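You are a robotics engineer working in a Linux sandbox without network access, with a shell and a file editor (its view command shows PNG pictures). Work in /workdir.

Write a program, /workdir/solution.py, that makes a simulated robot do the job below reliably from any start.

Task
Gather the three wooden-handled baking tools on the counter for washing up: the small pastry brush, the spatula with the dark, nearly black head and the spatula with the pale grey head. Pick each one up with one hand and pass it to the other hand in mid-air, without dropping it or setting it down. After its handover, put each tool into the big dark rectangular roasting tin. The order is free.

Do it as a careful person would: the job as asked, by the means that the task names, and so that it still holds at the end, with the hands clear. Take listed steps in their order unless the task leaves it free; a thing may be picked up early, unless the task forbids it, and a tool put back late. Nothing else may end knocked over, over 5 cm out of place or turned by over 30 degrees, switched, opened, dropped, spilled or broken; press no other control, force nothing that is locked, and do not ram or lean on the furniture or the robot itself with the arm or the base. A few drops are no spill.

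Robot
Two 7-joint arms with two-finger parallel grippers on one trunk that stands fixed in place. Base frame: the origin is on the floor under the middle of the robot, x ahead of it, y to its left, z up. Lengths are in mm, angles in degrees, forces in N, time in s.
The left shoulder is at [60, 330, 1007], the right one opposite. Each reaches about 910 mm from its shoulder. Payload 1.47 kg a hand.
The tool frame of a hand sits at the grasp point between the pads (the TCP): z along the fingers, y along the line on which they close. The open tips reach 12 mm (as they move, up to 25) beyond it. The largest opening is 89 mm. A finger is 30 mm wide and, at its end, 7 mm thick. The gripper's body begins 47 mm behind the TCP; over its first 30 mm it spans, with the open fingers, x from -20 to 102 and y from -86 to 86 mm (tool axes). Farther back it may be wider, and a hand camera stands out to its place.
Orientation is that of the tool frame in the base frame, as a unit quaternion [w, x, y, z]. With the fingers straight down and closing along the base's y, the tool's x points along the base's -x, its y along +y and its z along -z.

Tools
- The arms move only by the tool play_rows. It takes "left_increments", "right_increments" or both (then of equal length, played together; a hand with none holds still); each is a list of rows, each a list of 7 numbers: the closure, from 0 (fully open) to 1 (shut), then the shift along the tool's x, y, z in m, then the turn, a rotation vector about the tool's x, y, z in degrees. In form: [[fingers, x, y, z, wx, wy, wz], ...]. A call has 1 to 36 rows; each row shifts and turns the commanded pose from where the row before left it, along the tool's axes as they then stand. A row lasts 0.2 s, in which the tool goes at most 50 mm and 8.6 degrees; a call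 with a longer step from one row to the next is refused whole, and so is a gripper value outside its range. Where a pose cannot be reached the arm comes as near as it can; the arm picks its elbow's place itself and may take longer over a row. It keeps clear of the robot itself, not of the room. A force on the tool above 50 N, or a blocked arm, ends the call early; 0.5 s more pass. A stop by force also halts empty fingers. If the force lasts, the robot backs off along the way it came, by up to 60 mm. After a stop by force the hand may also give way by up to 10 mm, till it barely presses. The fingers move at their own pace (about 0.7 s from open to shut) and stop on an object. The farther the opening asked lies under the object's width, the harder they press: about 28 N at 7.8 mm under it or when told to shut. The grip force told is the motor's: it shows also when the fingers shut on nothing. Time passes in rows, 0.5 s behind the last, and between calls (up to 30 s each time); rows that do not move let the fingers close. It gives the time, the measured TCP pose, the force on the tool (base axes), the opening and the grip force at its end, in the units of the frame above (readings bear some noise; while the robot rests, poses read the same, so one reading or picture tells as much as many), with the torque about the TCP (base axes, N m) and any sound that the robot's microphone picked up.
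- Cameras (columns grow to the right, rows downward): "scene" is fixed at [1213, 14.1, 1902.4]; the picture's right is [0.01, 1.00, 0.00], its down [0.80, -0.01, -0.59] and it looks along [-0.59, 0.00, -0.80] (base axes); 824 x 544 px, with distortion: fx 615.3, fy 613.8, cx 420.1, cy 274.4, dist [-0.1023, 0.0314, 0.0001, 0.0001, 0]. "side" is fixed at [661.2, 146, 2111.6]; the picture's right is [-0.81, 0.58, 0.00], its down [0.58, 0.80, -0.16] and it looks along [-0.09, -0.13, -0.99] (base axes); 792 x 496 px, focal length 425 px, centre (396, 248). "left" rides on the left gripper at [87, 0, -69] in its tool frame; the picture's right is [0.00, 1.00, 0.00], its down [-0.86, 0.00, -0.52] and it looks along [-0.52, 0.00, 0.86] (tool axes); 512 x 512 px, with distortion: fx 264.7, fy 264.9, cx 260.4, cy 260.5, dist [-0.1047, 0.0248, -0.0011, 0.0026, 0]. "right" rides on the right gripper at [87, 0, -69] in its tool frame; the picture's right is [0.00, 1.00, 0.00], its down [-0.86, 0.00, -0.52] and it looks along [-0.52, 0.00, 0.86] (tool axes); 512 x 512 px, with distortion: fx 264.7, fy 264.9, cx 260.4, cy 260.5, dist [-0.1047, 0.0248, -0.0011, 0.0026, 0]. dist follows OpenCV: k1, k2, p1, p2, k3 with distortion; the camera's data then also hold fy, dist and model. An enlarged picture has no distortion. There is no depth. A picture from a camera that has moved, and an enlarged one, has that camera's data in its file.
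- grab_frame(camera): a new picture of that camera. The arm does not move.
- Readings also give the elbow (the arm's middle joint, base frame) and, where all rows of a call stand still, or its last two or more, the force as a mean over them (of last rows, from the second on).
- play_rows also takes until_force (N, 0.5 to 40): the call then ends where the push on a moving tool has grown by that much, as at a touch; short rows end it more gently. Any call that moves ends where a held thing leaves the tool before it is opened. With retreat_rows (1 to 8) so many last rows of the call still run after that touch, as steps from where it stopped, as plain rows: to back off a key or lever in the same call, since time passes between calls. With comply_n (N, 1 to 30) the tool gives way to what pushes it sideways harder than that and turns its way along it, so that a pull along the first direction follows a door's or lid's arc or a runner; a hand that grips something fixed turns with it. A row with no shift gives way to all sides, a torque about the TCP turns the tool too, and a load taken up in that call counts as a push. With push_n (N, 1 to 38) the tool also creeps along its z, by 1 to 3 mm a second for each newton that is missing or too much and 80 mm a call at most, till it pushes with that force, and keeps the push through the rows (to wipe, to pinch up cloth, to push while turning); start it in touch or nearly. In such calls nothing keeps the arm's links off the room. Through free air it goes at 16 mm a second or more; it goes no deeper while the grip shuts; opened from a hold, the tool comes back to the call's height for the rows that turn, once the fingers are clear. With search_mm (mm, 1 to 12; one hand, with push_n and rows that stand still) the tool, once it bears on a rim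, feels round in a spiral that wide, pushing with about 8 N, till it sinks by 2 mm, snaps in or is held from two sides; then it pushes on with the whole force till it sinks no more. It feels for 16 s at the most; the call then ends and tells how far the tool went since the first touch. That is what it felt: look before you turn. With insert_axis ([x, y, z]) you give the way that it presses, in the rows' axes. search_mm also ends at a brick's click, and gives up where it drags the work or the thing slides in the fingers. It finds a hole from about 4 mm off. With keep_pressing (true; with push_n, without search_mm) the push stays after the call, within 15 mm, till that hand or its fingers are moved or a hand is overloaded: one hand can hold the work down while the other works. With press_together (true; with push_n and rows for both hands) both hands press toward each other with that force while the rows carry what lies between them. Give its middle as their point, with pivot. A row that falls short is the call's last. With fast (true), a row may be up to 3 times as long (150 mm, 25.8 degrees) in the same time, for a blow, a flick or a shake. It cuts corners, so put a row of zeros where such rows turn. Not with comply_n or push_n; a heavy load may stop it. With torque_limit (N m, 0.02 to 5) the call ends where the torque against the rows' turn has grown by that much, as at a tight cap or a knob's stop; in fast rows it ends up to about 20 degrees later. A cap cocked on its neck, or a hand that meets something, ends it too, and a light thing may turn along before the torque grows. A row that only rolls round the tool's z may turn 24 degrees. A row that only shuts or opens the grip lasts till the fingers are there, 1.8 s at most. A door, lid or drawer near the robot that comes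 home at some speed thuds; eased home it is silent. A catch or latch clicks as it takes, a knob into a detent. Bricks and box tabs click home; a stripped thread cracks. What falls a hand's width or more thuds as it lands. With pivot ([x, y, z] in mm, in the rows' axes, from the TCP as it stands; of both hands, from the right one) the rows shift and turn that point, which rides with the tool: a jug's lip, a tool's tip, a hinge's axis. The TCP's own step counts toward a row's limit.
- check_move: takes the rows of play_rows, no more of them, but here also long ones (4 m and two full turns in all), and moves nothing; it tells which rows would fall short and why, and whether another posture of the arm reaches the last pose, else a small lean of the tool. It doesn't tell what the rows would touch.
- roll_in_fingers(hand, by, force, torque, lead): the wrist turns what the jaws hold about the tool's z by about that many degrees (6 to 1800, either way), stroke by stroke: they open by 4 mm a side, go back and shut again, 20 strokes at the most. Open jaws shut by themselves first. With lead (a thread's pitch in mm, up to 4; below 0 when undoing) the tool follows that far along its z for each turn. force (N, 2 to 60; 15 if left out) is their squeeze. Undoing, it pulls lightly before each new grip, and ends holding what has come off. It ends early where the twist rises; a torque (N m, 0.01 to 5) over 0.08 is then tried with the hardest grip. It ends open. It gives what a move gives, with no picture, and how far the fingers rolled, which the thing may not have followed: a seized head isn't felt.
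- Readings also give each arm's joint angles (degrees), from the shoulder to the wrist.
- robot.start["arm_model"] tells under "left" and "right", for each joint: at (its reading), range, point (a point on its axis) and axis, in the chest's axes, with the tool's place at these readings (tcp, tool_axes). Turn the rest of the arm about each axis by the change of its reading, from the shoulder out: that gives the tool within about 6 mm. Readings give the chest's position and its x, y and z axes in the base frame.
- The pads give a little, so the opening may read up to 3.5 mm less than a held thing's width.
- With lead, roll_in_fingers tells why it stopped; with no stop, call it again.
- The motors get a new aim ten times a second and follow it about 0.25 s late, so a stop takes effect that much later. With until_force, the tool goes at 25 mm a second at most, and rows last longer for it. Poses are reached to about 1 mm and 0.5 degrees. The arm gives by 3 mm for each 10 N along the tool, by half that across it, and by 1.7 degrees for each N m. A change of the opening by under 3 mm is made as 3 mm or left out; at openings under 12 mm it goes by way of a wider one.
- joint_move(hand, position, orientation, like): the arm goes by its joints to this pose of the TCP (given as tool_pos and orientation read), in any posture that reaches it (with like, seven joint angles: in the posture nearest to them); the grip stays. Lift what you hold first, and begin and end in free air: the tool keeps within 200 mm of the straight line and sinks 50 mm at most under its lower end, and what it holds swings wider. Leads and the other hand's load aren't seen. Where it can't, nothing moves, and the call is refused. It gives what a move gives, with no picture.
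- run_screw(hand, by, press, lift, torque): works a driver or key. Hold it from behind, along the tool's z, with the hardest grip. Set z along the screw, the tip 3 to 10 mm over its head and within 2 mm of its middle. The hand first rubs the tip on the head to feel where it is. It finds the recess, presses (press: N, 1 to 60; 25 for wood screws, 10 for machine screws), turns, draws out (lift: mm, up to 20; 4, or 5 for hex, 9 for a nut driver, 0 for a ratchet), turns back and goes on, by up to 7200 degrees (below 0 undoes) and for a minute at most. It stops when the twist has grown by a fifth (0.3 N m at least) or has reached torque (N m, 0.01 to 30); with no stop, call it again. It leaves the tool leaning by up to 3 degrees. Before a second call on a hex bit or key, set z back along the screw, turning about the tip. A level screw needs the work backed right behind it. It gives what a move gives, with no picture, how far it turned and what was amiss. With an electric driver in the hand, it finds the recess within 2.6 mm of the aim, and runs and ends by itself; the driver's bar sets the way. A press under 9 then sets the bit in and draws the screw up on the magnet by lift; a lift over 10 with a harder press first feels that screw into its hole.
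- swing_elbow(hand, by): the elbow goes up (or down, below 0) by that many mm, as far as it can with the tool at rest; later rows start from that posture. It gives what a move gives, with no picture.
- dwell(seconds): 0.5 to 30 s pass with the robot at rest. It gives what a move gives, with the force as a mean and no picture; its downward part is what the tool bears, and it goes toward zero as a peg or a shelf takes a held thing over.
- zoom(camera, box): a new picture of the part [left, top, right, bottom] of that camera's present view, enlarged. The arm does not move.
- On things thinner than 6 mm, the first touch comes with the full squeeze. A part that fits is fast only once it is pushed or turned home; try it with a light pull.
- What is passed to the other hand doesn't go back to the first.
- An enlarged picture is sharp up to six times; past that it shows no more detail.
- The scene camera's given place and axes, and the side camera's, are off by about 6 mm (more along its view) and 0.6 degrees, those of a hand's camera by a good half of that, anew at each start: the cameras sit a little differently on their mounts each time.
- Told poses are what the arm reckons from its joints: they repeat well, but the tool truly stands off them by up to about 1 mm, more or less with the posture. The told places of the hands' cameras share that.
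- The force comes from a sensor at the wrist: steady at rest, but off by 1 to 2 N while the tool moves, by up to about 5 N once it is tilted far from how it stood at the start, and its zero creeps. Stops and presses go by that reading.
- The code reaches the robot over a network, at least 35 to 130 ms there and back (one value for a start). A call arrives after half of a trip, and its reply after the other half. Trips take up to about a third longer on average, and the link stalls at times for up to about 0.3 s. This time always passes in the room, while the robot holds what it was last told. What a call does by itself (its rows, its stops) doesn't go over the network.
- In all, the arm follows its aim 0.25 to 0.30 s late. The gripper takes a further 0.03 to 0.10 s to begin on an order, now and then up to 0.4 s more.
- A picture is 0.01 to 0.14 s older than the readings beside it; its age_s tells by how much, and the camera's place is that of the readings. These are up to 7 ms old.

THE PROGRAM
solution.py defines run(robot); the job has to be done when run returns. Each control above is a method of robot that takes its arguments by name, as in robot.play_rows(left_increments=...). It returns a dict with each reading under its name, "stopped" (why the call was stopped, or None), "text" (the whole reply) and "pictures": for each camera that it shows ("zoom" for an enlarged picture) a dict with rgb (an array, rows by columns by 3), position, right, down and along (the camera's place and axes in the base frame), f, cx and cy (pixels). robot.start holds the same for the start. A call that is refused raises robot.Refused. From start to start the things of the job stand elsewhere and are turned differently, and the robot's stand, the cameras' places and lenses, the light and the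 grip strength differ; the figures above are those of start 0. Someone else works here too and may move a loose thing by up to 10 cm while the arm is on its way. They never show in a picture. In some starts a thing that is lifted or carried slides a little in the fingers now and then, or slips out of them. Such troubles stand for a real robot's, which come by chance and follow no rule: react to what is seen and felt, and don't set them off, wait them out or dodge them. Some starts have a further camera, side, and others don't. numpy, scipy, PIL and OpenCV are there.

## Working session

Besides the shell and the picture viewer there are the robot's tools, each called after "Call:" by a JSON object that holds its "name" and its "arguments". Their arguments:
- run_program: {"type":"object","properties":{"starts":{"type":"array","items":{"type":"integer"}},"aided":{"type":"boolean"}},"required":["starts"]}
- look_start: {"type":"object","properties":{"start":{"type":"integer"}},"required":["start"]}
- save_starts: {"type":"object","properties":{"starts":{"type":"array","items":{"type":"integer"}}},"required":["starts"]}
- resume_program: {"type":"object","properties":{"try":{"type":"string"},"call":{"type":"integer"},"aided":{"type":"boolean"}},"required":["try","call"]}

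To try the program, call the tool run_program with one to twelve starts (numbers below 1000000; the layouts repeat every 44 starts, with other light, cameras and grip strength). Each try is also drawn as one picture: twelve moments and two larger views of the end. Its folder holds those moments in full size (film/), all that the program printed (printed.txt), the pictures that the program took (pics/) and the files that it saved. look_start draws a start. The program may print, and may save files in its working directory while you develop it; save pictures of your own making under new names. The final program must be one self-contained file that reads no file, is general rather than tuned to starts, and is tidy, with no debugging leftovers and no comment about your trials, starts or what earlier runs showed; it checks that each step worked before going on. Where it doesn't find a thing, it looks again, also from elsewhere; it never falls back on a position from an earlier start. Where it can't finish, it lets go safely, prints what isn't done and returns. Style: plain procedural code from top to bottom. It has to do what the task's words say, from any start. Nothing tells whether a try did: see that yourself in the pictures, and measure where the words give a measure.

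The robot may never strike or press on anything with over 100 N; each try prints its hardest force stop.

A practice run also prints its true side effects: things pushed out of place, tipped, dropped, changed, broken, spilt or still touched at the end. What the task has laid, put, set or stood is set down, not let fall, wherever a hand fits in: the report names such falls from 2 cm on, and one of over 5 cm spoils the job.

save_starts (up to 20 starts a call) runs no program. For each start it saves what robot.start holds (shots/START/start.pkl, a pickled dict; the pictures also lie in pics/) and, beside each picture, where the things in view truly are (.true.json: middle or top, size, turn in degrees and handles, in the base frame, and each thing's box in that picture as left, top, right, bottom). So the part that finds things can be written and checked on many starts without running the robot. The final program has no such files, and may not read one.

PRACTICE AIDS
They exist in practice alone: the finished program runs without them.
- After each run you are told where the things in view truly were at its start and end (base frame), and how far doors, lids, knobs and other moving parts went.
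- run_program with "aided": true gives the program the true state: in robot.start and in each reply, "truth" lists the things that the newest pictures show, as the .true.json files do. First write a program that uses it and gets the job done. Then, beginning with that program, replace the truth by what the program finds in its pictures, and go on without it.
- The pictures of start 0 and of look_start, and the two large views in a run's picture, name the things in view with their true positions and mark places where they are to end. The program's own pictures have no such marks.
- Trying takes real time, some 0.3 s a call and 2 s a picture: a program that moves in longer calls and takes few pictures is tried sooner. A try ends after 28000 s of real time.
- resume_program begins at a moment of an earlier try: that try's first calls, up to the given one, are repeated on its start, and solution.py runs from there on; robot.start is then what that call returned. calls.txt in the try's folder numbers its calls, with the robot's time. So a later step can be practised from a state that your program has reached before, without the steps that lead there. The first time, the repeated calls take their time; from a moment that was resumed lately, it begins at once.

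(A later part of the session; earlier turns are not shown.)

View /workdir/viz/a.png

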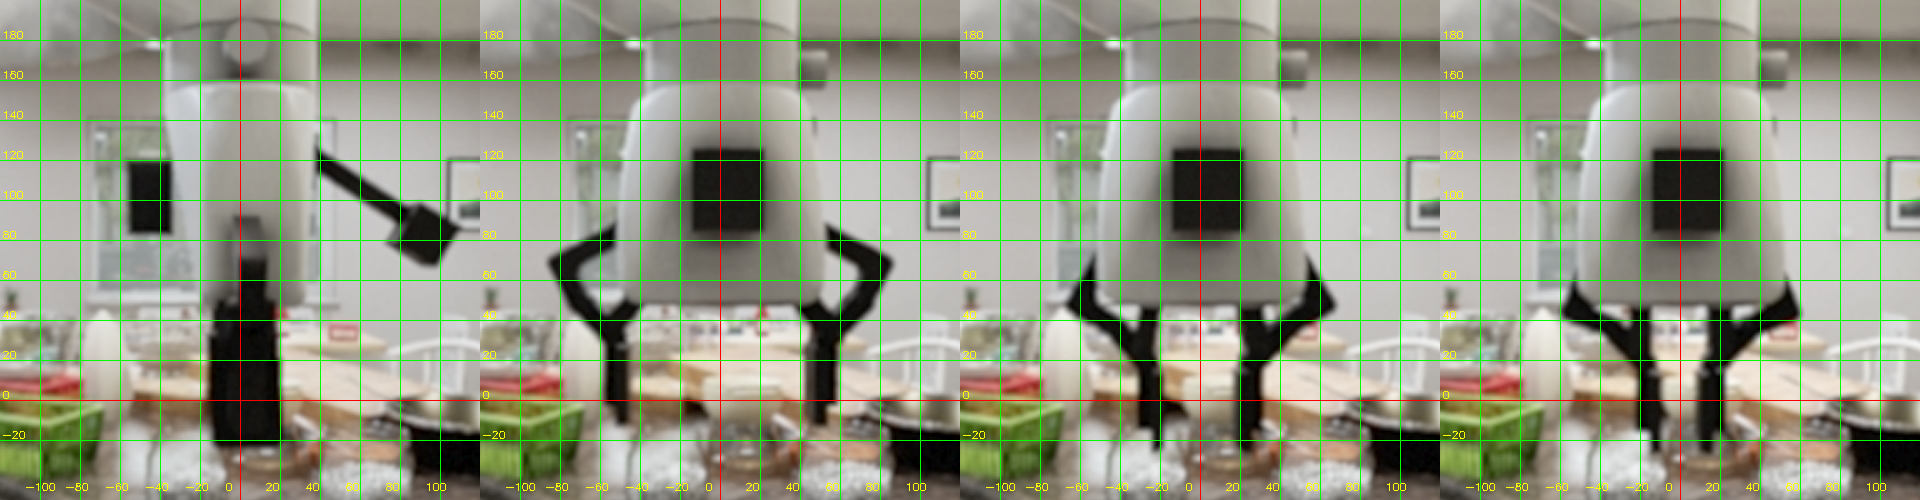

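```bash
cd /workdir; cat > dev/motion.py <<'E'
import itertools
from types import SimpleNamespace

import cv2
import numpy as np
from scipy.spatial.transform import Rotation

# Lengths are in mm. Tools: handle length, head length, head half-width.
TOOLS = {"pastry brush": (143, 57, 20), "dark spatula": (160, 80, 28), "pale spatula": (160, 80, 28)}
HANDLE_RADIUS = 7
TIN_HALF = np.array([170.0, 125.0])
TIN_HEIGHT = 80
TIN_WALL = 4

FULL_OPENING = 88.8
FINGERTIP = 25
CAMERA_MOUNT = np.array([87.0, 0.0, -69.0])
WRIST_BACK, WRIST_SIDE, ARM_SPAN = 247, 76, 643
PICK_OPENING, TAKE_OPENING, RELEASE_OPENING = 36, 50, 25
GRIP_SPACING = 56
TAKE_DEPTH = 11
CARRY_HEIGHT = 200
UP = np.array([0.0, 0.0, 1.0])
AHEAD = np.array([1.0, 0.0, 0.0])
SIDE = {"left": 1, "right": -1}
OTHER = {"left": "right", "right": "left"}


class Setback(Exception):
    pass


def unit(v):
    return v / np.linalg.norm(v, axis=-1, keepdims=True)


def frame(x, z):
    z = unit(np.asarray(z, float))
    x = unit(x - z * np.dot(x, z))
    return np.column_stack([x, np.cross(z, x), z])


def heading(angle):
    return np.array([np.cos(angle), np.sin(angle), 0.0])


def pose(rig, hand):
    w, x, y, z = rig.now[hand + "_orientation"]
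    return np.array(rig.now[hand + "_tool_pos"], float), Rotation.from_quat([x, y, z, w]).as_matrix()


def shoulder(rig, hand):
    start = rig.robot.start
    return start["chest position"] + np.array(start["chest axes"]).T @ start["arm_model"][hand]["point"][0]


def forward_kinematics(rig, hand, angles):
    start = rig.robot.start
    model = start["arm_model"][hand]
    turn, shift = np.array(start["chest axes"]).T, np.array(start["chest position"])
    points, axes = [], []
    for axis, point, change in zip(np.array(model["axis"]), np.array(model["point"]), angles - model["at"]):
        points.append(turn @ point + shift)
        axes.append(turn @ axis)
        joint = Rotation.from_rotvec(axis * change, degrees=True).as_matrix()
        shift = shift + turn @ (point - joint @ point)
        turn = turn @ joint
    return turn @ model["tcp"] + shift, turn @ np.array(model["tool_axes"]).T, np.array(points), np.array(axes)


def elbow_up_posture(rig, hand, position, axes):
    angles = np.array([0.0, 10, 0, 90, 0, 80, 0])
    free = [0, 1, 3, 4, 5, 6]
    for _ in range(60):
        at, turned, points, joint_axes = forward_kinematics(rig, hand, angles)
        error = np.r_[position - at, 300 * Rotation.from_matrix(axes @ turned.T).as_rotvec()]
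        jacobian = np.hstack([np.cross(joint_axes, at - points), 300 * joint_axes]).T[:, free]
        step = np.linalg.solve(jacobian.T @ jacobian + 400 * np.eye(6), jacobian.T @ error)
        angles[free] += np.degrees(step) * 0.3 / max(0.3, np.abs(step).max())
    angles[6] = (angles[6] + 180) % 360 - 180
    return angles


def overreach(rig, hand, position, axes):
    fingers = axes[..., 2]
    to_shoulder = shoulder(rig, hand) - (position - WRIST_BACK * fingers)
    along = np.sum(to_shoulder * fingers, axis=-1)
    across = np.sqrt(np.sum(to_shoulder ** 2, axis=-1) - along ** 2)
    return np.hypot(along, across - WRIST_SIDE) - ARM_SPAN


def pulled_in(rig, hand, position, axes):
    inward = unit((shoulder(rig, hand) - position) * [1, 1, 0])
    for _ in range(60):
        if overreach(rig, hand, position, axes) < -8:
            break
        position = position + 5 * inward
    return position


def travel(rig, hand, position, axes):
    x, y, z, w = Rotation.from_matrix(axes).as_quat().tolist()
    like = elbow_up_posture(rig, hand, position, axes)
    try:
        rig.now = rig.robot.joint_move(hand=hand, position=position.tolist(), orientation=[w, x, y, z], like=like.tolist())
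    except rig.robot.Refused as refusal:
        raise Setback(f"the {hand} arm refused a move: {refusal}")
    log(rig, hand, 'travel', position)
    if np.linalg.norm(pose(rig, hand)[0] - position) > 8:
        raise Setback(f"the {hand} arm stopped short: {rig.now['stopped']}")


def slide(rig, hand, position, axes=None, step=25.0, guard=None):
    at, turned = pose(rig, hand)
    turn = np.zeros(3) if axes is None else Rotation.from_matrix(turned.T @ axes).as_rotvec(degrees=True)
    count = int(max(np.linalg.norm(position - at) / step, np.linalg.norm(turn) / 6)) + 1
    rows = []
    for _ in range(count):
        rows.append([rig.closure[hand], *(turned.T @ (position - at) / count / 1000).tolist(), *(turn / count).tolist()])
        turned = turned @ Rotation.from_rotvec(turn / count, degrees=True).as_matrix()
    options = {"until_force": guard} if guard else {}
    for first in range(0, count, 36):
        rig.now = rig.robot.play_rows(**{hand + "_increments": rows[first:first + 36]}, **options)
        if rig.now["stopped"]:
            break
    log(rig, hand, 'slide', position)
    return np.linalg.norm(pose(rig, hand)[0] - position)


def set_opening(rig, hand, opening):
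    rig.closure[hand] = 1 - opening / FULL_OPENING
    rig.now = rig.robot.play_rows(**{hand + "_increments": [[rig.closure[hand], 0, 0, 0, 0, 0, 0]]})
    log(rig, hand, f'opening {opening}', None)


def holds(rig, hand):
    return rig.closure[hand] == 1 and 8 < rig.now[hand + "_gripper_width"] < 19


def check_hold(rig, hand):
    if not holds(rig, hand):
        raise Setback(f"the {hand} hand doesn't hold the handle")


def rest(rig, hand):
    travel(rig, hand, np.array([380.0, 390 * SIDE[hand], rig.counter + 340]), frame(AHEAD, [0.5, 0, -0.87]))


def hand_outline(opening):
    y = opening / 2
    edges = []
    for sx, sy in itertools.product((1, -1), repeat=2):
        edges.append(np.array([(15, y + 7, FINGERTIP), (15, y + 14, -15), (8, y + 51, -45), (30, 52, -50), (38, 50, -150)]) * (sx, sy, 1))
    for sy in (1, -1):
        edges.append(np.array([(73, 15, -78), (97, 15, -66), (108, 15, -86)]) * (1, sy, 1))
        edges.append(np.array([(-30, 52, -50), (-55, 16, -85)]) * (1, sy, 1))
    return np.vstack([np.linspace(a, b, 5) for edge in edges for a, b in zip(edge, edge[1:])])


def tool_outline(tool):
    _, head, half_width = TOOLS[tool["name"]]
    along = unit(tool["neck"] - tool["butt"])
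    across = unit(np.cross(UP, along))
    handle = np.linspace(tool["butt"], tool["neck"], 12)
    blade = np.linspace(tool["neck"], tool["neck"] + head * along, 7)
    return np.vstack([line + side * width * across for line, width in ((handle, HANDLE_RADIUS), (blade, half_width), (blade, half_width / 3)) for side in (1, -1)])


def tin_axes(tin):
    return np.column_stack([heading(tin[2]), heading(tin[2] + np.pi / 2), UP])


def outside_tin(tin, points):
    local = (points[..., :2] - tin[:2]) @ tin_axes(tin)[:2, :2]
    return (np.abs(local) - TIN_HALF).max(axis=-1)


def wall_clearance(rig, points, inside):
    beside = outside_tin(rig.tin, points)
    beside = -beside - TIN_WALL if inside else beside
    return np.maximum(beside, points[..., 2] - rig.counter - TIN_HEIGHT).min(axis=-1)


def leaning_frames(along, rolls, pitches):
    options = np.array(list(itertools.product((0, 180), rolls, pitches)), float)
    axes = frame(along, -UP) @ Rotation.from_euler("ZXY", options, degrees=True).as_matrix()
    return axes, options[:, 1], options[:, 2]


def wrist_cost(rig, hand, positions, axes):
    outward = unit((positions - shoulder(rig, hand)) * [1, 1, 0])
    turn = np.degrees(np.arccos(np.clip(np.sum(unit(axes[..., 0] * [1, 1, 0]) * outward, axis=-1), -1, 1)))
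    return np.where(turn < 135, (turn / 100) ** 4, np.inf)


def plan_pick(rig, hand, tool):
    length = np.linalg.norm(tool["butt"] - tool["neck"])
    along = unit(tool["butt"] - tool["neck"])
    inside = outside_tin(rig.tin, tool["neck"]) < 0
    axes, roll, pitch = leaning_frames(along, np.arange(-24, 25, 2), np.arange(-30, 31, 5))
    fingers = axes[..., 2]
    corner_drop = 15 * np.abs(axes[:, 2, 0]) + 14 * np.abs(axes[:, 2, 1])
    depth = FINGERTIP - (HANDLE_RADIUS - corner_drop) / -fingers[:, 2]
    outline = hand_outline(PICK_OPENING) @ axes.transpose(0, 2, 1)
    best = (np.inf, None, None)
    for spot in (24, 34, 46, 58, 86, 100, length - 30, length - 18):
        positions = tool["neck"] + spot * along - depth[:, None] * fingers
        clear = np.min([wall_clearance(rig, (positions - back * fingers)[:, None] + outline, inside) for back in (0, 25, 50)], axis=0)
        short = np.maximum(overreach(rig, hand, positions + 3 * fingers, axes), overreach(rig, hand, positions - 45 * fingers, axes))
        cost = (roll / 5) ** 2 + (pitch / 12) ** 2 + ((spot - 30) / 60) ** 2 + (np.maximum(0, 16 - clear) / 4) ** 2
        cost = np.where((short < 0) & (clear > 2), cost + wrist_cost(rig, hand, positions, axes), np.inf)
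        i = np.argmin(cost)
        if cost[i] < best[0]:
            best = (cost[i], positions[i], axes[i], (spot, roll[i], pitch[i], round(clear[i]), round(short[i])))
    return best


def plan_place(rig, hand, held):
    tin = tin_axes(rig.tin)
    axes, roll, pitch = leaning_frames(tin[:, 0], np.arange(-20, 21, 5), np.arange(-20, 21, 5))
    tool = tool_outline(held) @ axes.transpose(0, 2, 1)
    body = hand_outline(RELEASE_OPENING) @ axes.transpose(0, 2, 1)
    middle = (tool.max(axis=1) + tool.min(axis=1)) / 2
    height = -np.minimum(tool[..., 2].min(axis=1) - HANDLE_RADIUS, body[..., 2].min(axis=1))
    fall = height + middle[:, 2] - HANDLE_RADIUS
    lying = [tool_outline(t)[:, :2] for t in rig.laid.values()]
    best = (np.inf, None, None)
    for along, across in itertools.product(np.arange(-45, 46, 15), np.arange(-60, 61, 10)):
        positions = np.r_[rig.tin[:2], 0] + tin @ [along, across, 0] - middle
        positions[:, 2] = rig.counter + TIN_WALL + height
        clear = np.minimum(wall_clearance(rig, positions[:, None] + body, True), -outside_tin(rig.tin, positions[:, None] + tool).max(axis=1) - TIN_WALL - 10)
        short = overreach(rig, hand, positions + (TIN_HEIGHT + 15) * UP, axes)
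        cost = (roll / 10) ** 2 + (fall / 10) ** 2 + (np.maximum(0, 14 - clear) / 4) ** 2 - abs(across) / 12
        cost = np.where((short < 0) & (clear > 4), cost + wrist_cost(rig, hand, positions, axes), np.inf)
        if lying and np.isfinite(cost).any():
            footprint = positions[:, None, :2] + np.concatenate([tool, body[:, body[0, :, 2] < 0]], axis=1)[..., :2]
            gaps = cKDTree(np.vstack(lying)).query(footprint)[0]
            cost += (np.maximum(0, 16 - gaps.min(axis=1)) / 5) ** 2 + np.sum(gaps < 8, axis=1)
        i = np.argmin(cost)
        if cost[i] < best[0]:
            best = (cost[i], positions[i], axes[i], (along, across, roll[i], pitch[i], round(clear[i]), round(short[i]), round(fall[i])))
    return best
from scipy.spatial import cKDTree
E
cat > dev/aided_main.py <<'E'

import pickle, os
def log(rig, hand, tag, target):
    s = rig.now; h = hand
    print(f"  {s['t']:6.1f} {h:5s} {tag:10s}", s[h+'_tool_pos'], 'to', None if target is None else np.round(target).tolist(), 'F', s[h+'_ft_force'], 'w', s[h+'_gripper_width'], s[h+'_gripper_force'], 'q', np.round(s[h+'_joint angles']).astype(int).tolist(), (s['stopped'] or '')[:110], [k+':'+str(s[k]) for k in s if 'sound' in k or 'reach' in k or 'heard' in k])
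    for hh in SIDE:
        if rig.closure[hh] == 1 and 'truth' in s and getattr(rig,'current',None):
            t = truth_tools(rig, s['truth']).get(rig.current)
            if t:
                p, R = pose(rig, hh)
                print(' ' * 20, hh, 'in hand: centre', np.round((t['c'] - p) @ R).tolist(), 'yaw', t['t']['yaw'], 'tilt', t['t']['tilt'], 'z', t['t']['foot_top_z'])

def truth_tools(rig, truth):
    out = {}
    sp = [t for t in truth if t['name'] == 'spatula']
    for t in truth:
        if t['name'] == 'pastry brush': out['pastry brush'] = t
    if len(sp) == 2:
        out['dark spatula'], out['pale spatula'] = sp
    elif len(sp) == 1 and rig.lastc:
        n = min(('dark spatula', 'pale spatula'), key=lambda n: np.linalg.norm(rig.lastc[n] - sp[0]['centre']) - (150 if n == rig.current else 0))
        out[n] = sp[0]
    res = {}
    for n, t in out.items():
        L, H, _ = TOOLS[n]; c = np.array(t['centre']); d = heading(np.radians(t['yaw']))
        rig.lastc[n] = c
        res[n] = dict(name=n, butt=c - (L + H) / 2 * d, neck=c + (L - (L + H) / 2) * d, c=c, t=t)
    return res

def grab(rig, camera, tag):
    g = rig.robot.grab_frame(camera=camera)
    rig.n += 1
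    pic = g['pictures'][camera]
    os.makedirs('data', exist_ok=True)
    pickle.dump(dict(pic=pic, truth=g['truth'], camera=camera, tag=tag, current=rig.current, now={k: v for k, v in rig.now.items() if k not in ('pictures', 'truth', 'arm_model')}), open(f'data/{rig.n:03d}_{camera}_{tag}.pkl', 'wb'))
    for t in g['truth']:
        if t['name'] == 'turkey roaster':
            tin = np.array([*t['centre'][:2], np.radians(t['yaw'])])
            if rig.tin is not None and np.abs(tin - rig.tin).max() > 3: print('TIN MOVED', rig.tin, tin)
            rig.tin = tin
    return truth_tools(rig, g['truth'])

def survey(rig):
    found = {}
    for hand, y in (('right', -300), ('left', 200)):
        set_opening(rig, hand, FULL_OPENING)
        travel(rig, hand, np.array([540.0, y, rig.counter + 350]), frame(AHEAD, [0.57, 0, -0.82]))
        found.update(grab(rig, hand, 'survey'))
    rest(rig, 'right')
    return found

def moved(a, b):
    return max(np.linalg.norm((a[k] - b[k])[:2]) for k in ('neck', 'butt'))

def pick(rig, hand, tool):
    set_opening(rig, hand, FULL_OPENING)
    for _ in range(3):
        plan = plan_pick(rig, hand, tool); print('plan_pick', tool['name'], plan[0], plan[3:])
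        cost, position, axes = plan[:3]
        if position is None: raise Setback('no grip')
        high = pulled_in(rig, hand, position - 130 * axes[:, 2], axes)
        if np.linalg.norm(pose(rig, hand)[0] - high) > 150:
            travel(rig, hand, pulled_in(rig, hand, high + 80 * UP, axes), axes)
        travel(rig, hand, high, axes)
        seen = grab(rig, hand, 'high').get(tool['name'])
        if seen is None: raise Setback('gone')
        shift, tool = moved(seen, tool), seen
        if shift < 12: break
        print('MOVED at high', shift)
    set_opening(rig, hand, PICK_OPENING)
    fingers = axes[:, 2]
    if slide(rig, hand, position - 45 * fingers, guard=5) > 4: raise Setback('blocked')
    seen = grab(rig, hand, 'low').get(tool['name'])
    if seen is None or moved(seen, tool) > 8: raise Setback('MOVED at low')
    if slide(rig, hand, position - 14 * fingers, guard=5) > 4: raise Setback('blocked')
    slide(rig, hand, position + 10 * fingers, step=1.6, guard=3)
    if abs(axes[2, 1]) > 0.06:
        set_opening(rig, hand, 20)
        slide(rig, hand, position + 10 * fingers, step=1.0, guard=3)
    print('depth vs plan', (pose(rig, hand)[0] - position) @ fingers)
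    set_opening(rig, hand, 0)
    check_hold(rig, hand)
    at, turned = pose(rig, hand)
    held = dict(name=tool['name'], **{k: (tool[k] - at) @ turned * [1, 0, 1] for k in ('neck', 'butt')})
    print('held', held)
    slide(rig, hand, position - 45 * fingers, step=12)
    check_hold(rig, hand)
    slide(rig, hand, high)
    check_hold(rig, hand)
    return held

def hand_over(rig, giver, held):
    taker = OTHER[giver]; side = SIDE[giver]
    centre = np.array([580.0, 0, rig.counter + CARRY_HEIGHT])
    along = unit(held['neck'] - held['butt']); along = along * np.sign(along[0])
    level = frame(along, UP - along * along[2]).T
    middle = (held['neck'] + held['butt']) / 2
    at, axes = pose(rig, giver)
    travel(rig, giver, pulled_in(rig, giver, np.array([560.0, 120 * side, centre[2]]), axes), axes); check_hold(rig, giver)
    axes = frame(AHEAD, -UP) @ level
    travel(rig, giver, centre + [0, 100 * side, 0] - axes @ middle, axes); check_hold(rig, giver)
    axes = frame(AHEAD, [0, -side, 0]) @ level
    travel(rig, giver, centre - axes @ middle, axes); check_hold(rig, giver)
    set_opening(rig, taker, FULL_OPENING)
    view = frame(AHEAD, [0, 0.5 * side, -0.87])
    travel(rig, taker, centre - 135 * view[:, 2] + 5 * AHEAD, view); check_hold(rig, giver)
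    grab(rig, giver, 'own')
    seen = grab(rig, taker, 'inhand')[held['name']]
    at, turned = pose(rig, giver)
    for k in ('neck', 'butt'):
        seen[k] = at + turned @ ((seen[k] - at) @ turned * [1, 0, 1])
        print('   ', k, 'nominal', held[k].round(), 'seen', ((seen[k] - at) @ turned).round())
    along = unit(seen['butt'] - seen['neck']); length = np.linalg.norm(seen['butt'] - seen['neck'])
    gripped = (at + 18 * turned[:, 2] - seen['neck']) @ along
    spot = gripped + GRIP_SPACING if length - gripped > gripped else min(gripped - GRIP_SPACING, 40)
    x = along * np.sign(along[0])
    axes = frame(x, np.cross(turned[:, 1], x) * np.sign(np.cross(turned[:, 1], x)[1] * side))
    position = seen['neck'] + spot * along - TAKE_DEPTH * axes[:, 2]
    print('gripped', gripped, 'spot', spot)
    travel(rig, taker, position - 90 * axes[:, 2], axes); check_hold(rig, giver)
    set_opening(rig, taker, TAKE_OPENING)
    grab(rig, taker, 'pretake')
    if slide(rig, taker, position, axes, guard=5) > 4: raise Setback('taker blocked')
    check_hold(rig, giver)
    set_opening(rig, taker, 0); check_hold(rig, taker)
    at, turned2 = pose(rig, taker)
    held = dict(name=held['name'], **{k: (seen[k] - at) @ turned2 * [1, 0, 1] for k in ('neck', 'butt')})
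    set_opening(rig, giver, TAKE_OPENING)
    check_hold(rig, taker)
    rig.passed[held['name']] = taker
    at, turned = pose(rig, giver)
    slide(rig, giver, at - 90 * turned[:, 2])
    rest(rig, giver)
    check_hold(rig, taker)
    return held

def place(rig, hand, held):
    plan = plan_place(rig, hand, held); print('plan_place', plan[0], plan[3:])
    cost, position, axes = plan[:3]
    if position is None: raise Setback('no place')
    at = pose(rig, hand)[0]
    travel(rig, hand, np.array([at[0], at[1] + 60 * SIDE[hand], rig.counter + CARRY_HEIGHT + 10]), frame(AHEAD, -UP)); check_hold(rig, hand)
    travel(rig, hand, pulled_in(rig, hand, np.r_[rig.tin[:2], rig.counter + 270], axes), axes); check_hold(rig, hand)
    grab(rig, hand, 'tin')
    plan = plan_place(rig, hand, held); print('plan_place', plan[0], plan[3:])
    cost, position, axes = plan[:3]
    above = position + (TIN_HEIGHT + 15) * UP
    travel(rig, hand, pulled_in(rig, hand, above + 60 * UP, axes), axes); check_hold(rig, hand)
    slide(rig, hand, above, axes); check_hold(rig, hand)
    grab(rig, hand, 'tinlow')
    left = slide(rig, hand, position + 14 * UP, guard=5); check_hold(rig, hand)
    left = slide(rig, hand, position - 10 * UP, step=2, guard=4); check_hold(rig, hand)
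    print('place height vs plan', pose(rig, hand)[0][2] - position[2])
    at, turned = pose(rig, hand)
    set_opening(rig, hand, RELEASE_OPENING)
    slide(rig, hand, above)
    slide(rig, hand, pulled_in(rig, hand, above + 60 * UP, axes))
    set_opening(rig, hand, FULL_OPENING)
    travel(rig, hand, pulled_in(rig, hand, np.r_[rig.tin[:2], rig.counter + 270], axes), axes)
    seen = grab(rig, hand, 'laid')
    rig.laid[held['name']] = seen[held['name']]
    rest(rig, hand)

def run(robot):
    rig = SimpleNamespace(robot=robot, now=robot.start, closure={'left': 0.0, 'right': 0.0}, counter=915.0, tin=None, laid={}, passed={}, n=0, lastc={}, current=None)
    truth_tools(rig, robot.start['truth'])
    tools = survey(rig)
    for name in TOOLS:
        rig.current = name
        for attempt in range(4):
            try:
                hand = rig.passed.get(name, 'left')
                held = pick(rig, hand, tools[name])
                if name not in rig.passed:
                    held = hand_over(rig, hand, held)
                place(rig, rig.passed[name], held)
                break
            except Setback as e:
                print('SETBACK', name, e); print(rig.now['text'])
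                grab(rig, 'scene', 'setback')
                for hand in SIDE:
                    if rig.closure[hand] == 1: set_opening(rig, hand, PICK_OPENING)
                    at, axes = pose(rig, hand)
                    if at[2] < rig.counter + 250:
                        slide(rig, hand, at - 90 * axes[:, 2])
                        rest(rig, hand)
                tools = survey(rig)
    grab(rig, 'scene', 'end')
E
cat > dev/plan_test.py <<'E'
import sys,pickle,json,time
exec(open('/workdir/dev/motion.py').read()); exec(open('/workdir/dev/aided_main.py').read())
for i in range(32):
    s=pickle.load(open(f'/workdir/shots/{i}/start.pkl','rb')); T=json.load(open(f'/workdir/shots/{i}/pics/000_scene.true.json'))['things']
    rig=SimpleNamespace(robot=SimpleNamespace(start=s),now=s,counter=915.,laid={},lastc={},current=None)
    t=[t for t in T if 'roaster' in t['name']][0]; rig.tin=np.array([*t['centre'][:2],np.radians(t['yaw'])])
    out=[];t0=time.time()
    for n,tool in truth_tools(rig,T).items():
        p=plan_pick(rig,'left',tool); 
        L=TOOLS[n][0]; sg=p[3][0] if p[1] is not None else 30; sr=sg+56 if sg<L/2 else min(40,sg-56)
        sign=np.sign((tool['neck']-tool['butt'])@p[2][:,0]) if p[1] is not None else 1
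        held=dict(name=n,neck=np.array([sign*sr,0,11.]),butt=np.array([sign*(sr-L),0,11.]))
        q=plan_place(rig,'right',held)
        rig.laid[n]=dict(name=n,**{k:q[1]+q[2]@held[k] for k in('neck','butt')})
        out.append(f"{p[0]:4.1f} {[int(a) for a in p[3]] if p[1] is not None else None} > {q[0]:4.1f} {[int(a) for a in q[3]]}")
    print(i,' | '.join(out),round(time.time()-t0,1))
E
python3 dev/plan_test.py
```

```text
0  0.9 [24, -2, 10, 218, -1] > -3.6 [30, -50, 0, 0, 13, -16, 7] |  0.1 [24, 0, 0, 174, -140] > -3.7 [15, 60, 5, 0, 12, -115, 9] |  0.0 [34, 0, 0, 439, -16] > 12.9 [-15, 10, 5, -10, 18, -82, 22] 1.3
1  0.3 [24, 0, 5, 21, -1] > -3.2 [-30, 50, -5, 0, 15, -41, 9] |  0.0 [34, 0, 0, 260, -57] > -2.8 [-15, -40, 0, 0, 15, -57, 7] |  0.0 [34, 0, 0, 508, -192] >  5.6 [30, 0, 0, 0, 6, -15, 7] 1.2
2  0.0 [34, 0, 0, 294, -94] > -3.2 [30, 50, 5, 0, 15, -114, 9] |  0.1 [34, 0, 0, 219, -244] > -2.8 [15, -40, 0, 0, 15, -130, 7] |  0.0 [34, 0, 0, 475, -256] > 14.2 [-15, -10, 0, 0, 21, -156, 7] 1.3
3  9.9 [125, -12, 10, 12, -9] > -3.1 [0, 50, -5, 0, 13, -11, 9] |  0.2 [24, 0, 0, 174, -161] > -3.1 [-15, -50, 5, 0, 13, -34, 9] |  3.6 [86, 0, 20, 324, 0] > 16.1 [0, 10, 0, 0, 36, -5, 7] 1.3
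4  7.1 [34, 10, 20, 187, 0] > -3.0 [-30, 50, -5, 0, 13, -115, 9] |  0.0 [34, 0, 0, 178, -210] > -2.9 [0, -50, 5, 0, 13, -91, 9] |  0.7 [34, 2, 0, 364, -7] > 10.5 [30, 10, 0, 0, 16, -128, 7] 1.3
5 20.0 [34, -22, 0, 127, -6] > -3.7 [30, 50, 0, 0, 14, -73, 7] |  0.1 [24, 0, 0, 182, -171] > -3.9 [15, -60, -5, 0, 12, -168, 9] |  0.0 [34, 0, 0, 336, -1] > 12.5 [-15, -30, 0, 0, 17, -200, 7] 1.2
6  5.3 [124, 0, 20, 49, 0] > -3.1 [0, -50, 5, 0, 13, -10, 9] |  0.0 [34, 0, 0, 182, -102] > -3.1 [-15, 50, -5, 0, 13, -40, 9] |  0.7 [34, 0, 10, 335, -2] > 13.4 [15, 20, 0, 0, 21, -66, 7] 1.2
7  1.4 [24, 4, 10, 144, -6] > -3.2 [-30, -50, 5, 0, 15, -73, 9] |  0.3 [34, 0, 0, 215, -192] > -2.8 [-15, 40, 0, 0, 15, -71, 7] |  0.3 [34, 0, 0, 521, -194] > 11.2 [15, -10, 5, 0, 21, -99, 9] 1.3
8  0.0 [34, 0, 0, 28, -34] > -3.2 [-30, 50, 0, 0, 11, -110, 7] |  0.0 [34, 0, 0, 194, -34] > -3.3 [-15, -50, 0, 0, 12, -202, 7] |  0.0 [24, 0, 0, 481, -6] >  5.6 [15, 10, 0, 0, 22, -155, 7] 1.3
9  1.8 [24, 2, 15, 141, -1] > -1.2 [30, 60, -5, 10, 13, -1, 18] |  0.3 [34, 0, 0, 126, -172] >  8.3 [30, -60, 10, 15, 10, -2, 34] |  0.7 [24, 0, 10, 504, -2] > 18.5 [15, -10, 0, 20, 28, -16, 41] 1.1
10  0.9 [24, 2, 10, 176, -1] > -3.5 [-30, -50, 0, 0, 14, -92, 7] |  0.3 [24, 0, 0, 103, -54] > -3.6 [-15, 60, -5, 0, 13, -65, 9] |  0.0 [34, 0, 0, 166, -190] >  8.0 [30, -10, 0, 0, 9, -72, 7] 1.2
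11  1.6 [24, 0, 15, 147, -2] > -3.7 [-30, -50, 0, 0, 14, -51, 7] |  0.2 [34, 0, 0, 213, -200] > -2.3 [-15, 40, -5, 0, 13, -56, 9] |  0.1 [46, 0, 0, 281, -9] > 17.8 [30, 10, 0, -5, 4, -164, 10] 1.4
12  0.0 [34, 0, 0, 72, -83] > -3.7 [30, -50, 0, 0, 14, -39, 7] |  0.0 [34, 0, 0, 250, -75] > -2.3 [15, 40, 5, 0, 13, -60, 9] |  0.4 [34, 0, 0, 437, -264] > 11.1 [-15, -10, 0, 0, 23, -83, 7] 1.5
13  0.6 [24, -2, 0, 325, -4] > -3.7 [30, -50, 0, 0, 14, -153, 7] |  0.0 [34, 0, 0, 151, -178] > -3.7 [15, 50, 0, 0, 14, -82, 7] |  0.3 [24, 0, 0, 209, -85] > 13.0 [15, -10, -5, -5, 23, -136, 12] 1.6
14  2.8 [24, 0, 20, 109, -5] > -3.7 [-30, 50, 0, 0, 14, -34, 7] |  0.1 [34, 0, 0, 316, -188] > -3.7 [-15, -50, 0, 0, 14, -127, 7] |  0.1 [34, 0, 0, 427, -12] > 17.4 [15, -20, 0, 0, 19, -153, 7] 1.3
15  0.1 [46, 0, 0, 70, -8] > -2.6 [-30, -50, 5, 0, 15, -11, 9] |  0.3 [24, 0, 0, 250, -171] > -2.3 [-15, 40, 0, 0, 15, -69, 7] |  0.3 [34, 0, 0, 403, -31] >  6.0 [30, 0, 0, 0, 6, -25, 7] 1.4
16  0.6 [58, 2, 5, 96, -1] > -3.6 [45, -50, 0, 0, 13, -119, 7] |  0.1 [24, 0, 0, 131, -135] > -2.3 [15, 40, 5, 0, 14, -97, 9] |  0.3 [34, 0, 5, 504, -8] > 11.6 [-15, -10, 0, 0, 15, -137, 7] 1.4
17  0.1 [24, 0, 0, 21, -111] > -3.1 [-30, 50, -5, 0, 13, -74, 9] |  0.0 [34, 0, 0, 334, -217] > -3.1 [-15, -50, 5, 0, 13, -97, 9] |  1.2 [46, 4, 0, 171, -1] > 13.2 [30, 0, 0, -5, 6, -119, 10] 1.4
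18  0.6 [34, 0, 0, 74, -23] > -3.4 [30, 50, 0, 0, 14, -1, 7] |  0.3 [34, 0, 0, 108, -168] > -1.3 [-15, -50, 10, 0, 14, 0, 10] |  0.0 [34, 0, 0, 390, -198] > 15.1 [-30, 10, 10, 5, 8, -17, 18] 1.3
19  0.0 [34, 0, 0, 28, -5] > -2.6 [30, 50, 0, 0, 14, -37, 7] |  0.1 [34, 0, 0, 209, -148] > -2.2 [15, -60, -10, 0, 14, -4, 10] |  0.0 [34, 0, 0, 545, -182] >  8.8 [-15, -10, 0, 0, 23, -2, 7] 1.5
20 11.8 [112, -14, 15, 61, -1] > -3.2 [-45, 50, 0, 0, 11, -127, 7] |  0.0 [34, 0, 0, 372, -229] > -2.8 [-15, -40, 0, 0, 13, -187, 7] |  3.0 [34, -8, 0, 523, 0] >  4.4 [30, 0, 0, 0, 7, -148, 7] 1.4
21  3.2 [24, 6, 15, 149, 0] > -3.6 [30, -50, 0, 0, 13, -87, 7] |  0.0 [34, 0, 0, 23, -129] > -3.8 [15, 60, 5, 0, 12, -176, 9] |  0.0 [34, 0, 0, 446, -190] > 12.7 [-15, 10, 5, -10, 18, -145, 22] 1.5
22  0.0 [34, 0, 0, 15, -124] > -3.2 [30, 50, 0, 0, 14, -146, 7] |  0.0 [34, 0, 0, 207, -175] > -3.4 [15, -50, 0, 0, 14, -59, 7] |  5.2 [34, 10, 10, 186, 0] > 14.3 [-15, 0, 10, 0, 23, -63, 10] 1.3
23  2.8 [24, 0, 20, 55, 0] > -3.1 [-15, 50, -5, 0, 13, -11, 9] |  0.0 [34, 0, 0, 392, -1] > -3.1 [-15, -50, 5, 0, 13, -86, 9] |  0.6 [34, 0, 0, 285, -199] >  7.5 [15, 10, 5, 0, 21, -27, 9] 1.4
24  0.3 [34, 0, 0, 92, -50] > -3.6 [30, 50, 0, 0, 13, -59, 7] |  0.4 [24, 0, 0, 344, -199] > -3.7 [15, -50, 0, 0, 16, -171, 7] |  0.0 [34, 0, 0, 477, -26] > 13.4 [-15, -20, 0, 0, 15, -194, 7] 1.4
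25  0.4 [24, 0, 0, 137, -7] > -3.1 [-30, -50, 5, 0, 13, -107, 9] |  0.0 [34, 0, 0, 234, -222] > -3.1 [-15, 50, -5, 0, 13, -43, 9] |  0.0 [34, 0, 0, 512, -49] >  9.4 [0, -10, 10, 0, 36, -141, 10] 1.4
26  0.1 [34, 0, 0, 20, -27] > -3.2 [-45, -50, 0, 0, 11, -97, 7] |  0.0 [34, 0, 0, 357, -189] > -3.3 [-15, 50, 0, 0, 12, -32, 7] |  0.5 [34, 0, 0, 362, -15] >  9.8 [15, 0, 0, 0, 22, -63, 7] 1.4
27  0.6 [58, 2, 5, 88, -4] > -2.9 [-30, -50, 0, 0, 14, -151, 7] |  0.2 [34, 0, 0, 56, -136] > -3.3 [-15, 50, 0, 0, 14, -213, 7] |  0.0 [34, 0, 0, 421, -35] > 14.4 [15, 0, 10, 0, 23, -221, 10] 1.3
28  0.1 [34, 0, 0, 98, -95] > -3.2 [-30, 50, 0, 0, 11, -60, 7] |  3.2 [58, 8, 5, 137, -2] > -3.3 [-15, -50, 0, 0, 12, -179, 7] |  0.4 [24, 0, 0, 248, -193] > 15.4 [15, -20, 0, 5, 21, -197, 12] 1.3
29  0.0 [34, 0, 0, 58, -193] > -3.4 [-45, 50, 0, 0, 12, -71, 7] |  0.2 [34, 0, 0, 87, -54] > -3.6 [-15, -50, 0, 0, 14, -91, 7] |  1.9 [24, -6, 5, 249, -1] >  9.7 [30, 0, 10, 5, 13, -58, 13] 1.5
30 13.5 [100, 16, 15, 109, -1] > -3.2 [-30, -50, 0, 0, 12, -5, 7] |  0.2 [24, -2, 0, 32, -2] > -3.5 [0, 50, 0, 0, 15, -69, 7] |  0.0 [34, 0, 0, 364, -88] > 14.6 [30, 20, 0, 0, 14, -53, 7] 1.4
31  1.6 [58, 4, 10, 81, -5] > -3.2 [-30, 50, -5, 0, 14, -110, 9] |  0.1 [34, 0, 0, 85, -34] > -3.2 [-15, -50, 5, 0, 14, -18, 9] |  0.0 [34, 0, 0, 439, -71] > 11.8 [0, 10, 10, -5, 36, -87, 13] 1.4
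```

```bash
cd /workdir; cat dev/motion.py dev/aided_main.py > solution.py; python3 -c "import solution"
```

```text
(no output)
```

Call:
{"name": "run_program", "arguments": {"starts": [5,30,20,3,4,9,14,21,22,2,25,28], "aided": true}}

```text
start 5: the program ran to its end; ended at 292 s after 186 calls; force stops 0; side effects: none; picture: runs/005_start5/film.png
truly, at the start (base frame, mm): pastry brush middle [720.0, -111.0, 923.0], turned -126.0 degrees; turkey roaster middle [547.0, -383.0, 955.0], turned -10.0 degrees; spatula middle [467.0, 70.0, 922.0], turned -93.0 degrees; spatula middle [701.0, 129.0, 922.0], turned -40.0 degrees
truly, at the end (base frame, mm): pastry brush middle [587.0, -345.0, 927.0], turned 169.0 degrees; turkey roaster middle [547.0, -383.0, 955.0], turned -10.0 degrees; spatula middle [551.0, -433.0, 926.0], turned -10.0 degrees; spatula middle [529.0, -380.0, 926.0], turned -10.0 degrees; sugar jar middle [479.0, 580.0, 962.0], turned 180.0 degrees; paper towel roll middle [635.0, -648.0, 1077.0], turned 180.0 degrees
truly, parts that move: salad spinner crank turns from 0 (shut) to 360 (open) degrees: -0 at the start, -0 to -0 on the way, -0 at the end; salad spinner lid turns from 0 (shut) to 100 (open) degrees: -0 at the start, -0 to -0 on the way, -0 at the end; tortilla press lid turns from 0 (shut) to 100 (open) degrees: 100 at the start, 100 to 100 on the way, 100 at the end; spinner basket turns from 0 (shut) to 360 (open) degrees: -0 at the start, -0 to -0 on the way, -0 at the end; nut cracker lever turns from -60 (shut) to 0 (open) degrees: -60 at the start, -60 to -60 on the way, -60 at the end
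 [570.2, -71.0, 1125.6] to [570.0, -72.0, 1125.0] F [0.3, -0.2, -0.1] w 13.2 22.5 q [26, 24, 1, 59, -1, 97, 27]  []
                     right in hand: centre [50.0, -1.0, 10.0] yaw 0.0 tilt 176 z [1106.0, 1124.0]
   272.1 right travel     [547.4, -381.8, 1184.8] to [547.0, -383.0, 1185.0] F [0.1, -0.2, 0.3] w 13.2 21.8 q [-3, 8, -1, 71, -5, 102, 5]  []
                     right in hand: centre [49.0, -1.0, 11.0] yaw -10.0 tilt 180 z [1166.0, 1182.0]
plan_place 10.564878750170974 ((np.int64(-15), np.int64(-10), np.float64(-5.0), np.float64(0.0), 17, -196, 10),)
   275.0 right travel     [480.3, -370.8, 1101.2] to [480.0, -370.0, 1101.0] F [0.1, -0.1, 0.1] w 13.2 21.6 q [-2, -10, 0, 106, -5, 85, 8]  []
                     right in hand: centre [49.0, -1.0, 11.0] yaw -10.0 tilt 180 z [1083.0, 1098.0]
   276.2 right slide      [478.9, -370.6, 1040.2] to [480.0, -370.0, 1041.0] F [0.2, -0.1, 0.0] w 13.2 22.2 q [-2, -11, 0, 116, -6, 75, 9]  []
                     right in hand: centre [49.0, -1.0, 11.0] yaw -10.0 tilt 179 z [1022.0, 1037.0]
   280.2 right slide      [480.1, -370.3, 958.9] to [480.0, -370.0, 960.0] F [0.2, 0.0, 0.1] w 13.2 21.6 q [-2, -8, 0, 127, -6, 62, 10]  []
                     right in hand: centre [50.0, -1.0, 11.0] yaw -10.0 tilt 179 z [941.0, 956.0]
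   282.9 right slide      [480.7, -370.3, 945.1] to [480.0, -370.0, 936.0] F [0.4, -0.2, 0.7] w 13.2 21.3 q [-2, -7, 0, 128, -6, 60, 10] stopped in row 11 (right hand): the force on the tool changed by as much as was asked; the commanded pose now  []
                     right in hand: centre [49.0, -1.0, 11.0] yaw -10.0 tilt 179 z [926.0, 942.0]
place height vs plan -0.5044044358729707
   283.9 right opening 25 [480.8, -370.4, 945.6] to None F [0.1, -0.7, 2.0] w 24.8 0.0 q [-2, -7, -1, 128, -6, 60, 10]  []
   285.4 right slide      [479.1, -370.0, 1039.9] to [480.0, -370.0, 1041.0] F [0.3, -0.5, 0.2] w 25.2 0.1 q [-2, -11, 0, 116, -6, 75, 9]  []
   286.6 right slide      [479.7, -370.0, 1100.2] to [480.0, -370.0, 1101.0] F [0.2, -0.2, 0.3] w 25.2 0.1 q [-2, -10, 0, 106, -5, 85, 8]  []
   288.1 right opening 88.8 [479.7, -370.8, 1100.5] to None F [0.1, -0.3, 0.5] w 88.8 0.0 q [-2, -10, 0, 106, -5, 85, 8]  []
   289.6 right travel     [547.1, -383.6, 1185.1] to [547.0, -383.0, 1185.0] F [0.5, -0.4, 0.5] w 88.8 0.2 q [-3, 8, -1, 70, -5, 102, 5]  []
   291.6 right travel     [380.0, -389.9, 1254.4] to [380.0, -390.0, 1255.0] F [0.1, -0.6, 0.2] w 88.8 0.1 q [-15, -44, 0, 116, 7, 78, -15]  []

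start 30: the program ran to its end; ended at 229 s after 136 calls; force stops 0; side effects: none; picture: runs/005_start30/film.png
truly, at the start (base frame, mm): pastry brush middle [817.0, 57.0, 923.0], turned -89.0 degrees; turkey roaster middle [656.0, -301.0, 955.0], turned 114.0 degrees; spatula middle [660.0, -22.0, 922.0], turned 170.0 degrees; spatula middle [649.0, 353.0, 922.0], turned -173.0 degrees
truly, at the end (base frame, mm): pastry brush middle [708.0, -305.0, 927.0], turned -66.0 degrees; turkey roaster middle [656.0, -301.0, 955.0], turned 114.0 degrees; spatula middle [620.0, -324.0, 926.0], turned 115.0 degrees; spatula middle [667.0, -322.0, 927.0], turned 115.0 degrees; sugar jar middle [579.0, 630.0, 962.0], turned 180.0 degrees; paper towel roll middle [735.0, -598.0, 1077.0], turned 180.0 degrees
truly, parts that move: salad spinner crank turns from 0 (shut) to 360 (open) degrees: -0 at the start, -0 to -0 on the way, -0 at the end; salad spinner lid turns from 0 (shut) to 100 (open) degrees: -0 at the start, -0 to -0 on the way, -0 at the end; spinner basket turns from 0 (shut) to 360 (open) degrees: -0 at the start, -0 to -0 on the way, -0 at the end; tortilla press lid turns from 0 (shut) to 100 (open) degrees: 100 at the start, 100 to 100 on the way, 100 at the end
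7952 ((np.int64(-15), np.int64(10), np.float64(15.0), np.float64(10.0), 15, -100, 24),)
   205.1 right travel     [590.5, -70.3, 1124.8] to [591.0, -71.0, 1125.0] F [0.1, -0.2, -0.3] w 13.3 25.6 q [28, 30, -4, 50, 2, 100, 25]  []
                     right in hand: centre [-51.0, 1.0, 9.0] yaw 180.0 tilt 175 z [1106.0, 1125.0]
   207.6 right travel     [655.9, -300.3, 1185.3] to [656.0, -301.0, 1185.0] F [0.0, -0.3, -0.1] w 13.3 25.7 q [5, 14, -1, 70, -4, 80, 72]  []
                     right in hand: centre [-51.0, 0.0, 9.0] yaw 111.0 tilt 166 z [1136.0, 1199.0]
plan_place 11.416534098387952 ((np.int64(-15), np.int64(10), np.float64(15.0), np.float64(10.0), 15, -100, 24),)
   209.5 right travel     [677.5, -368.2, 1126.9] to [677.0, -369.0, 1127.0] F [0.2, 0.2, -0.3] w 13.3 26.0 q [0, 15, -3, 78, -1, 70, 64]  []
                     right in hand: centre [-51.0, -0.0, 9.0] yaw 111.0 tilt 166 z [1078.0, 1141.0]
   211.5 right slide      [676.8, -370.4, 1066.5] to [677.0, -369.0, 1067.0] F [0.2, -0.2, -0.2] w 13.3 25.7 q [0, 14, -3, 90, -2, 59, 64]  []
                     right in hand: centre [-51.0, 0.0, 9.0] yaw 111.0 tilt 166 z [1018.0, 1081.0]
   216.3 right slide      [677.1, -369.0, 986.7] to [677.0, -369.0, 986.0] F [0.1, 0.1, 0.0] w 13.3 26.1 q [0, 15, -3, 100, -2, 47, 65]  []
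                     right in hand: centre [-51.0, -0.0, 10.0] yaw 111.0 tilt 166 z [938.0, 1001.0]
   219.5 right slide      [677.3, -369.7, 962.7] to [677.0, -369.0, 962.0] F [1.0, -0.6, 2.0] w 13.3 26.0 q [0, 17, -3, 102, -1, 44, 65]  []
                     right in hand: centre [-51.0, -0.0, 6.0] yaw 112.0 tilt 168 z [924.0, 973.0]
place height vs plan -9.329787582941776
   220.6 right opening 25 [678.2, -369.4, 961.8] to None F [0.2, 0.0, 0.4] w 25.2 0.0 q [0, 17, -3, 102, -2, 43, 65]  []
   222.2 right slide      [676.2, -368.3, 1067.2] to [677.0, -369.0, 1067.0] F [0.2, -0.1, 0.1] w 25.2 0.0 q [0, 13, -4, 90, -2, 59, 65]  []
   223.5 right slide      [677.0, -369.7, 1127.3] to [677.0, -369.0, 1127.0] F [0.3, -0.3, 0.3] w 25.2 0.0 q [0, 15, -4, 78, -1, 70, 64]  []
   224.7 right opening 88.8 [677.3, -369.2, 1127.6] to None F [-0.1, -0.2, 0.4] w 88.9 0.2 q [0, 15, -4, 78, -1, 70, 64]  []
   225.8 right travel     [656.8, -301.0, 1185.6] to [656.0, -301.0, 1185.0] F [-0.3, 0.3, 0.7] w 88.9 0.0 q [6, 14, -2, 70, -4, 79, 72]  []
   228.5 right travel     [380.3, -389.9, 1255.0] to [380.0, -390.0, 1255.0] F [0.2, -0.3, 0.2] w 88.9 0.1 q [-16, -44, 0, 116, 8, 79, -16]  []

start 20: the program ran to its end; ended at 224 s after 138 calls; force stops 0; side effects: none; picture: runs/005_start20/film.png
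truly, at the start (base frame, mm): pastry brush middle [770.0, -11.0, 923.0], turned 48.0 degrees; turkey roaster middle [524.0, -304.0, 955.0], turned 177.0 degrees; spatula middle [472.0, 262.0, 922.0], turned 16.0 degrees; spatula middle [783.0, 392.0, 922.0], turned -96.0 degrees
truly, at the end (base frame, mm): pastry brush middle [566.0, -353.0, 927.0], turned -2.0 degrees; turkey roaster middle [524.0, -304.0, 955.0], turned 177.0 degrees; spatula middle [540.0, -259.0, 926.0], turned -3.0 degrees; spatula middle [495.0, -308.0, 926.0], turned 177.0 degrees; paper towel roll middle [685.0, -598.0, 1077.0], turned 180.0 degrees; sugar jar middle [529.0, 630.0, 962.0], turned 180.0 degrees
truly, parts that move: tortilla press lid turns from 0 (shut) to 100 (open) degrees: 100 at the start, 100 to 100 on the way, 100 at the end; spinner basket turns from 0 (shut) to 360 (open) degrees: -0 at the start, -0 to -0 on the way, -0 at the end; salad spinner lid turns from 0 (shut) to 100 (open) degrees: -0 at the start, -0 to -0 on the way, -0 at the end; nut cracker lever turns from -60 (shut) to 0 (open) degrees: -60 at the start, -60 to -60 on the way, -60 at the end; salad spinner crank turns from 0 (shut) to 360 (open) degrees: -0 at the start, -0 to -0 on the way, -0 at the end

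   204.3 right travel     [589.4, -71.7, 1125.6] to [589.0, -72.0, 1125.0] F [-0.1, 0.1, -1.0] w 13.3 20.5 q [26, 29, 0, 51, 0, 100, 26]  []
                     right in hand: centre [-48.0, 1.0, 11.0] yaw -180.0 tilt 178 z [1106.0, 1123.0]
   205.9 right travel     [523.8, -304.7, 1185.3] to [524.0, -304.0, 1185.0] F [0.1, 0.1, -1.3] w 13.3 20.7 q [10, 2, -8, 78, 0, 100, 6]  []
                     right in hand: centre [-49.0, 1.0, 11.0] yaw 177.0 tilt 178 z [1166.0, 1183.0]
plan_place 4.148954063046561 ((np.int64(30), np.int64(0), np.float64(0.0), np.float64(0.0), 7, -149, 7),)
   207.5 right travel     [543.3, -309.2, 1099.0] to [543.0, -309.0, 1099.0] F [-0.3, 0.0, -0.7] w 13.3 20.5 q [10, 2, -8, 94, 0, 85, 5]  []
                     right in hand: centre [-49.0, 1.0, 11.0] yaw 177.0 tilt 178 z [1080.0, 1097.0]
   208.8 right slide      [542.9, -309.0, 1039.1] to [543.0, -309.0, 1039.0] F [0.1, 0.1, -0.9] w 13.3 21.3 q [10, 1, -7, 104, 0, 75, 6]  []
                     right in hand: centre [-49.0, 1.0, 11.0] yaw 177.0 tilt 178 z [1020.0, 1037.0]
   212.8 right slide      [543.4, -309.7, 957.4] to [543.0, -309.0, 958.0] F [-0.1, 0.2, -1.0] w 13.3 20.3 q [9, 3, -7, 115, 0, 62, 5]  []
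                     right in hand: centre [-48.0, 1.0, 11.0] yaw 177.0 tilt 178 z [938.0, 955.0]
   215.3 right slide      [543.7, -309.4, 944.4] to [543.0, -309.0, 934.0] F [0.1, 0.1, -0.5] w 13.3 21.2 q [9, 4, -7, 116, 1, 60, 5] stopped in row 10 (right hand): the force on the tool changed by as much as was asked; the commanded pose now  []
                     right in hand: centre [-49.0, 0.0, 11.0] yaw 177.0 tilt 178 z [925.0, 942.0]
place height vs plan 0.39999999999997726
   216.4 right opening 25 [543.6, -309.4, 944.3] to None F [0.1, 0.1, -0.4] w 25.2 0.0 q [9, 4, -7, 116, 1, 60, 5]  []
   217.8 right slide      [542.5, -309.5, 1038.7] to [543.0, -309.0, 1039.0] F [-0.1, 0.1, -1.2] w 25.2 0.1 q [9, 1, -7, 104, 0, 75, 6]  []
   219.1 right slide      [543.4, -308.7, 1099.2] to [543.0, -309.0, 1099.0] F [0.3, 0.0, -0.6] w 25.2 0.1 q [9, 2, -7, 94, 0, 85, 6]  []
   220.6 right opening 88.8 [543.4, -308.6, 1099.4] to None F [0.1, 0.1, -0.6] w 88.9 0.1 q [9, 2, -7, 94, 0, 85, 6]  []
   221.7 right travel     [524.2, -303.5, 1184.8] to [524.0, -304.0, 1185.0] F [-0.1, 0.2, -0.8] w 88.9 0.0 q [9, 2, -6, 78, 0, 100, 6]  []
   223.6 right travel     [380.1, -389.5, 1255.3] to [380.0, -390.0, 1255.0] F [-0.8, 0.1, -1.1] w 88.9 0.1 q [-15, -44, -1, 116, 8, 79, -16]  []

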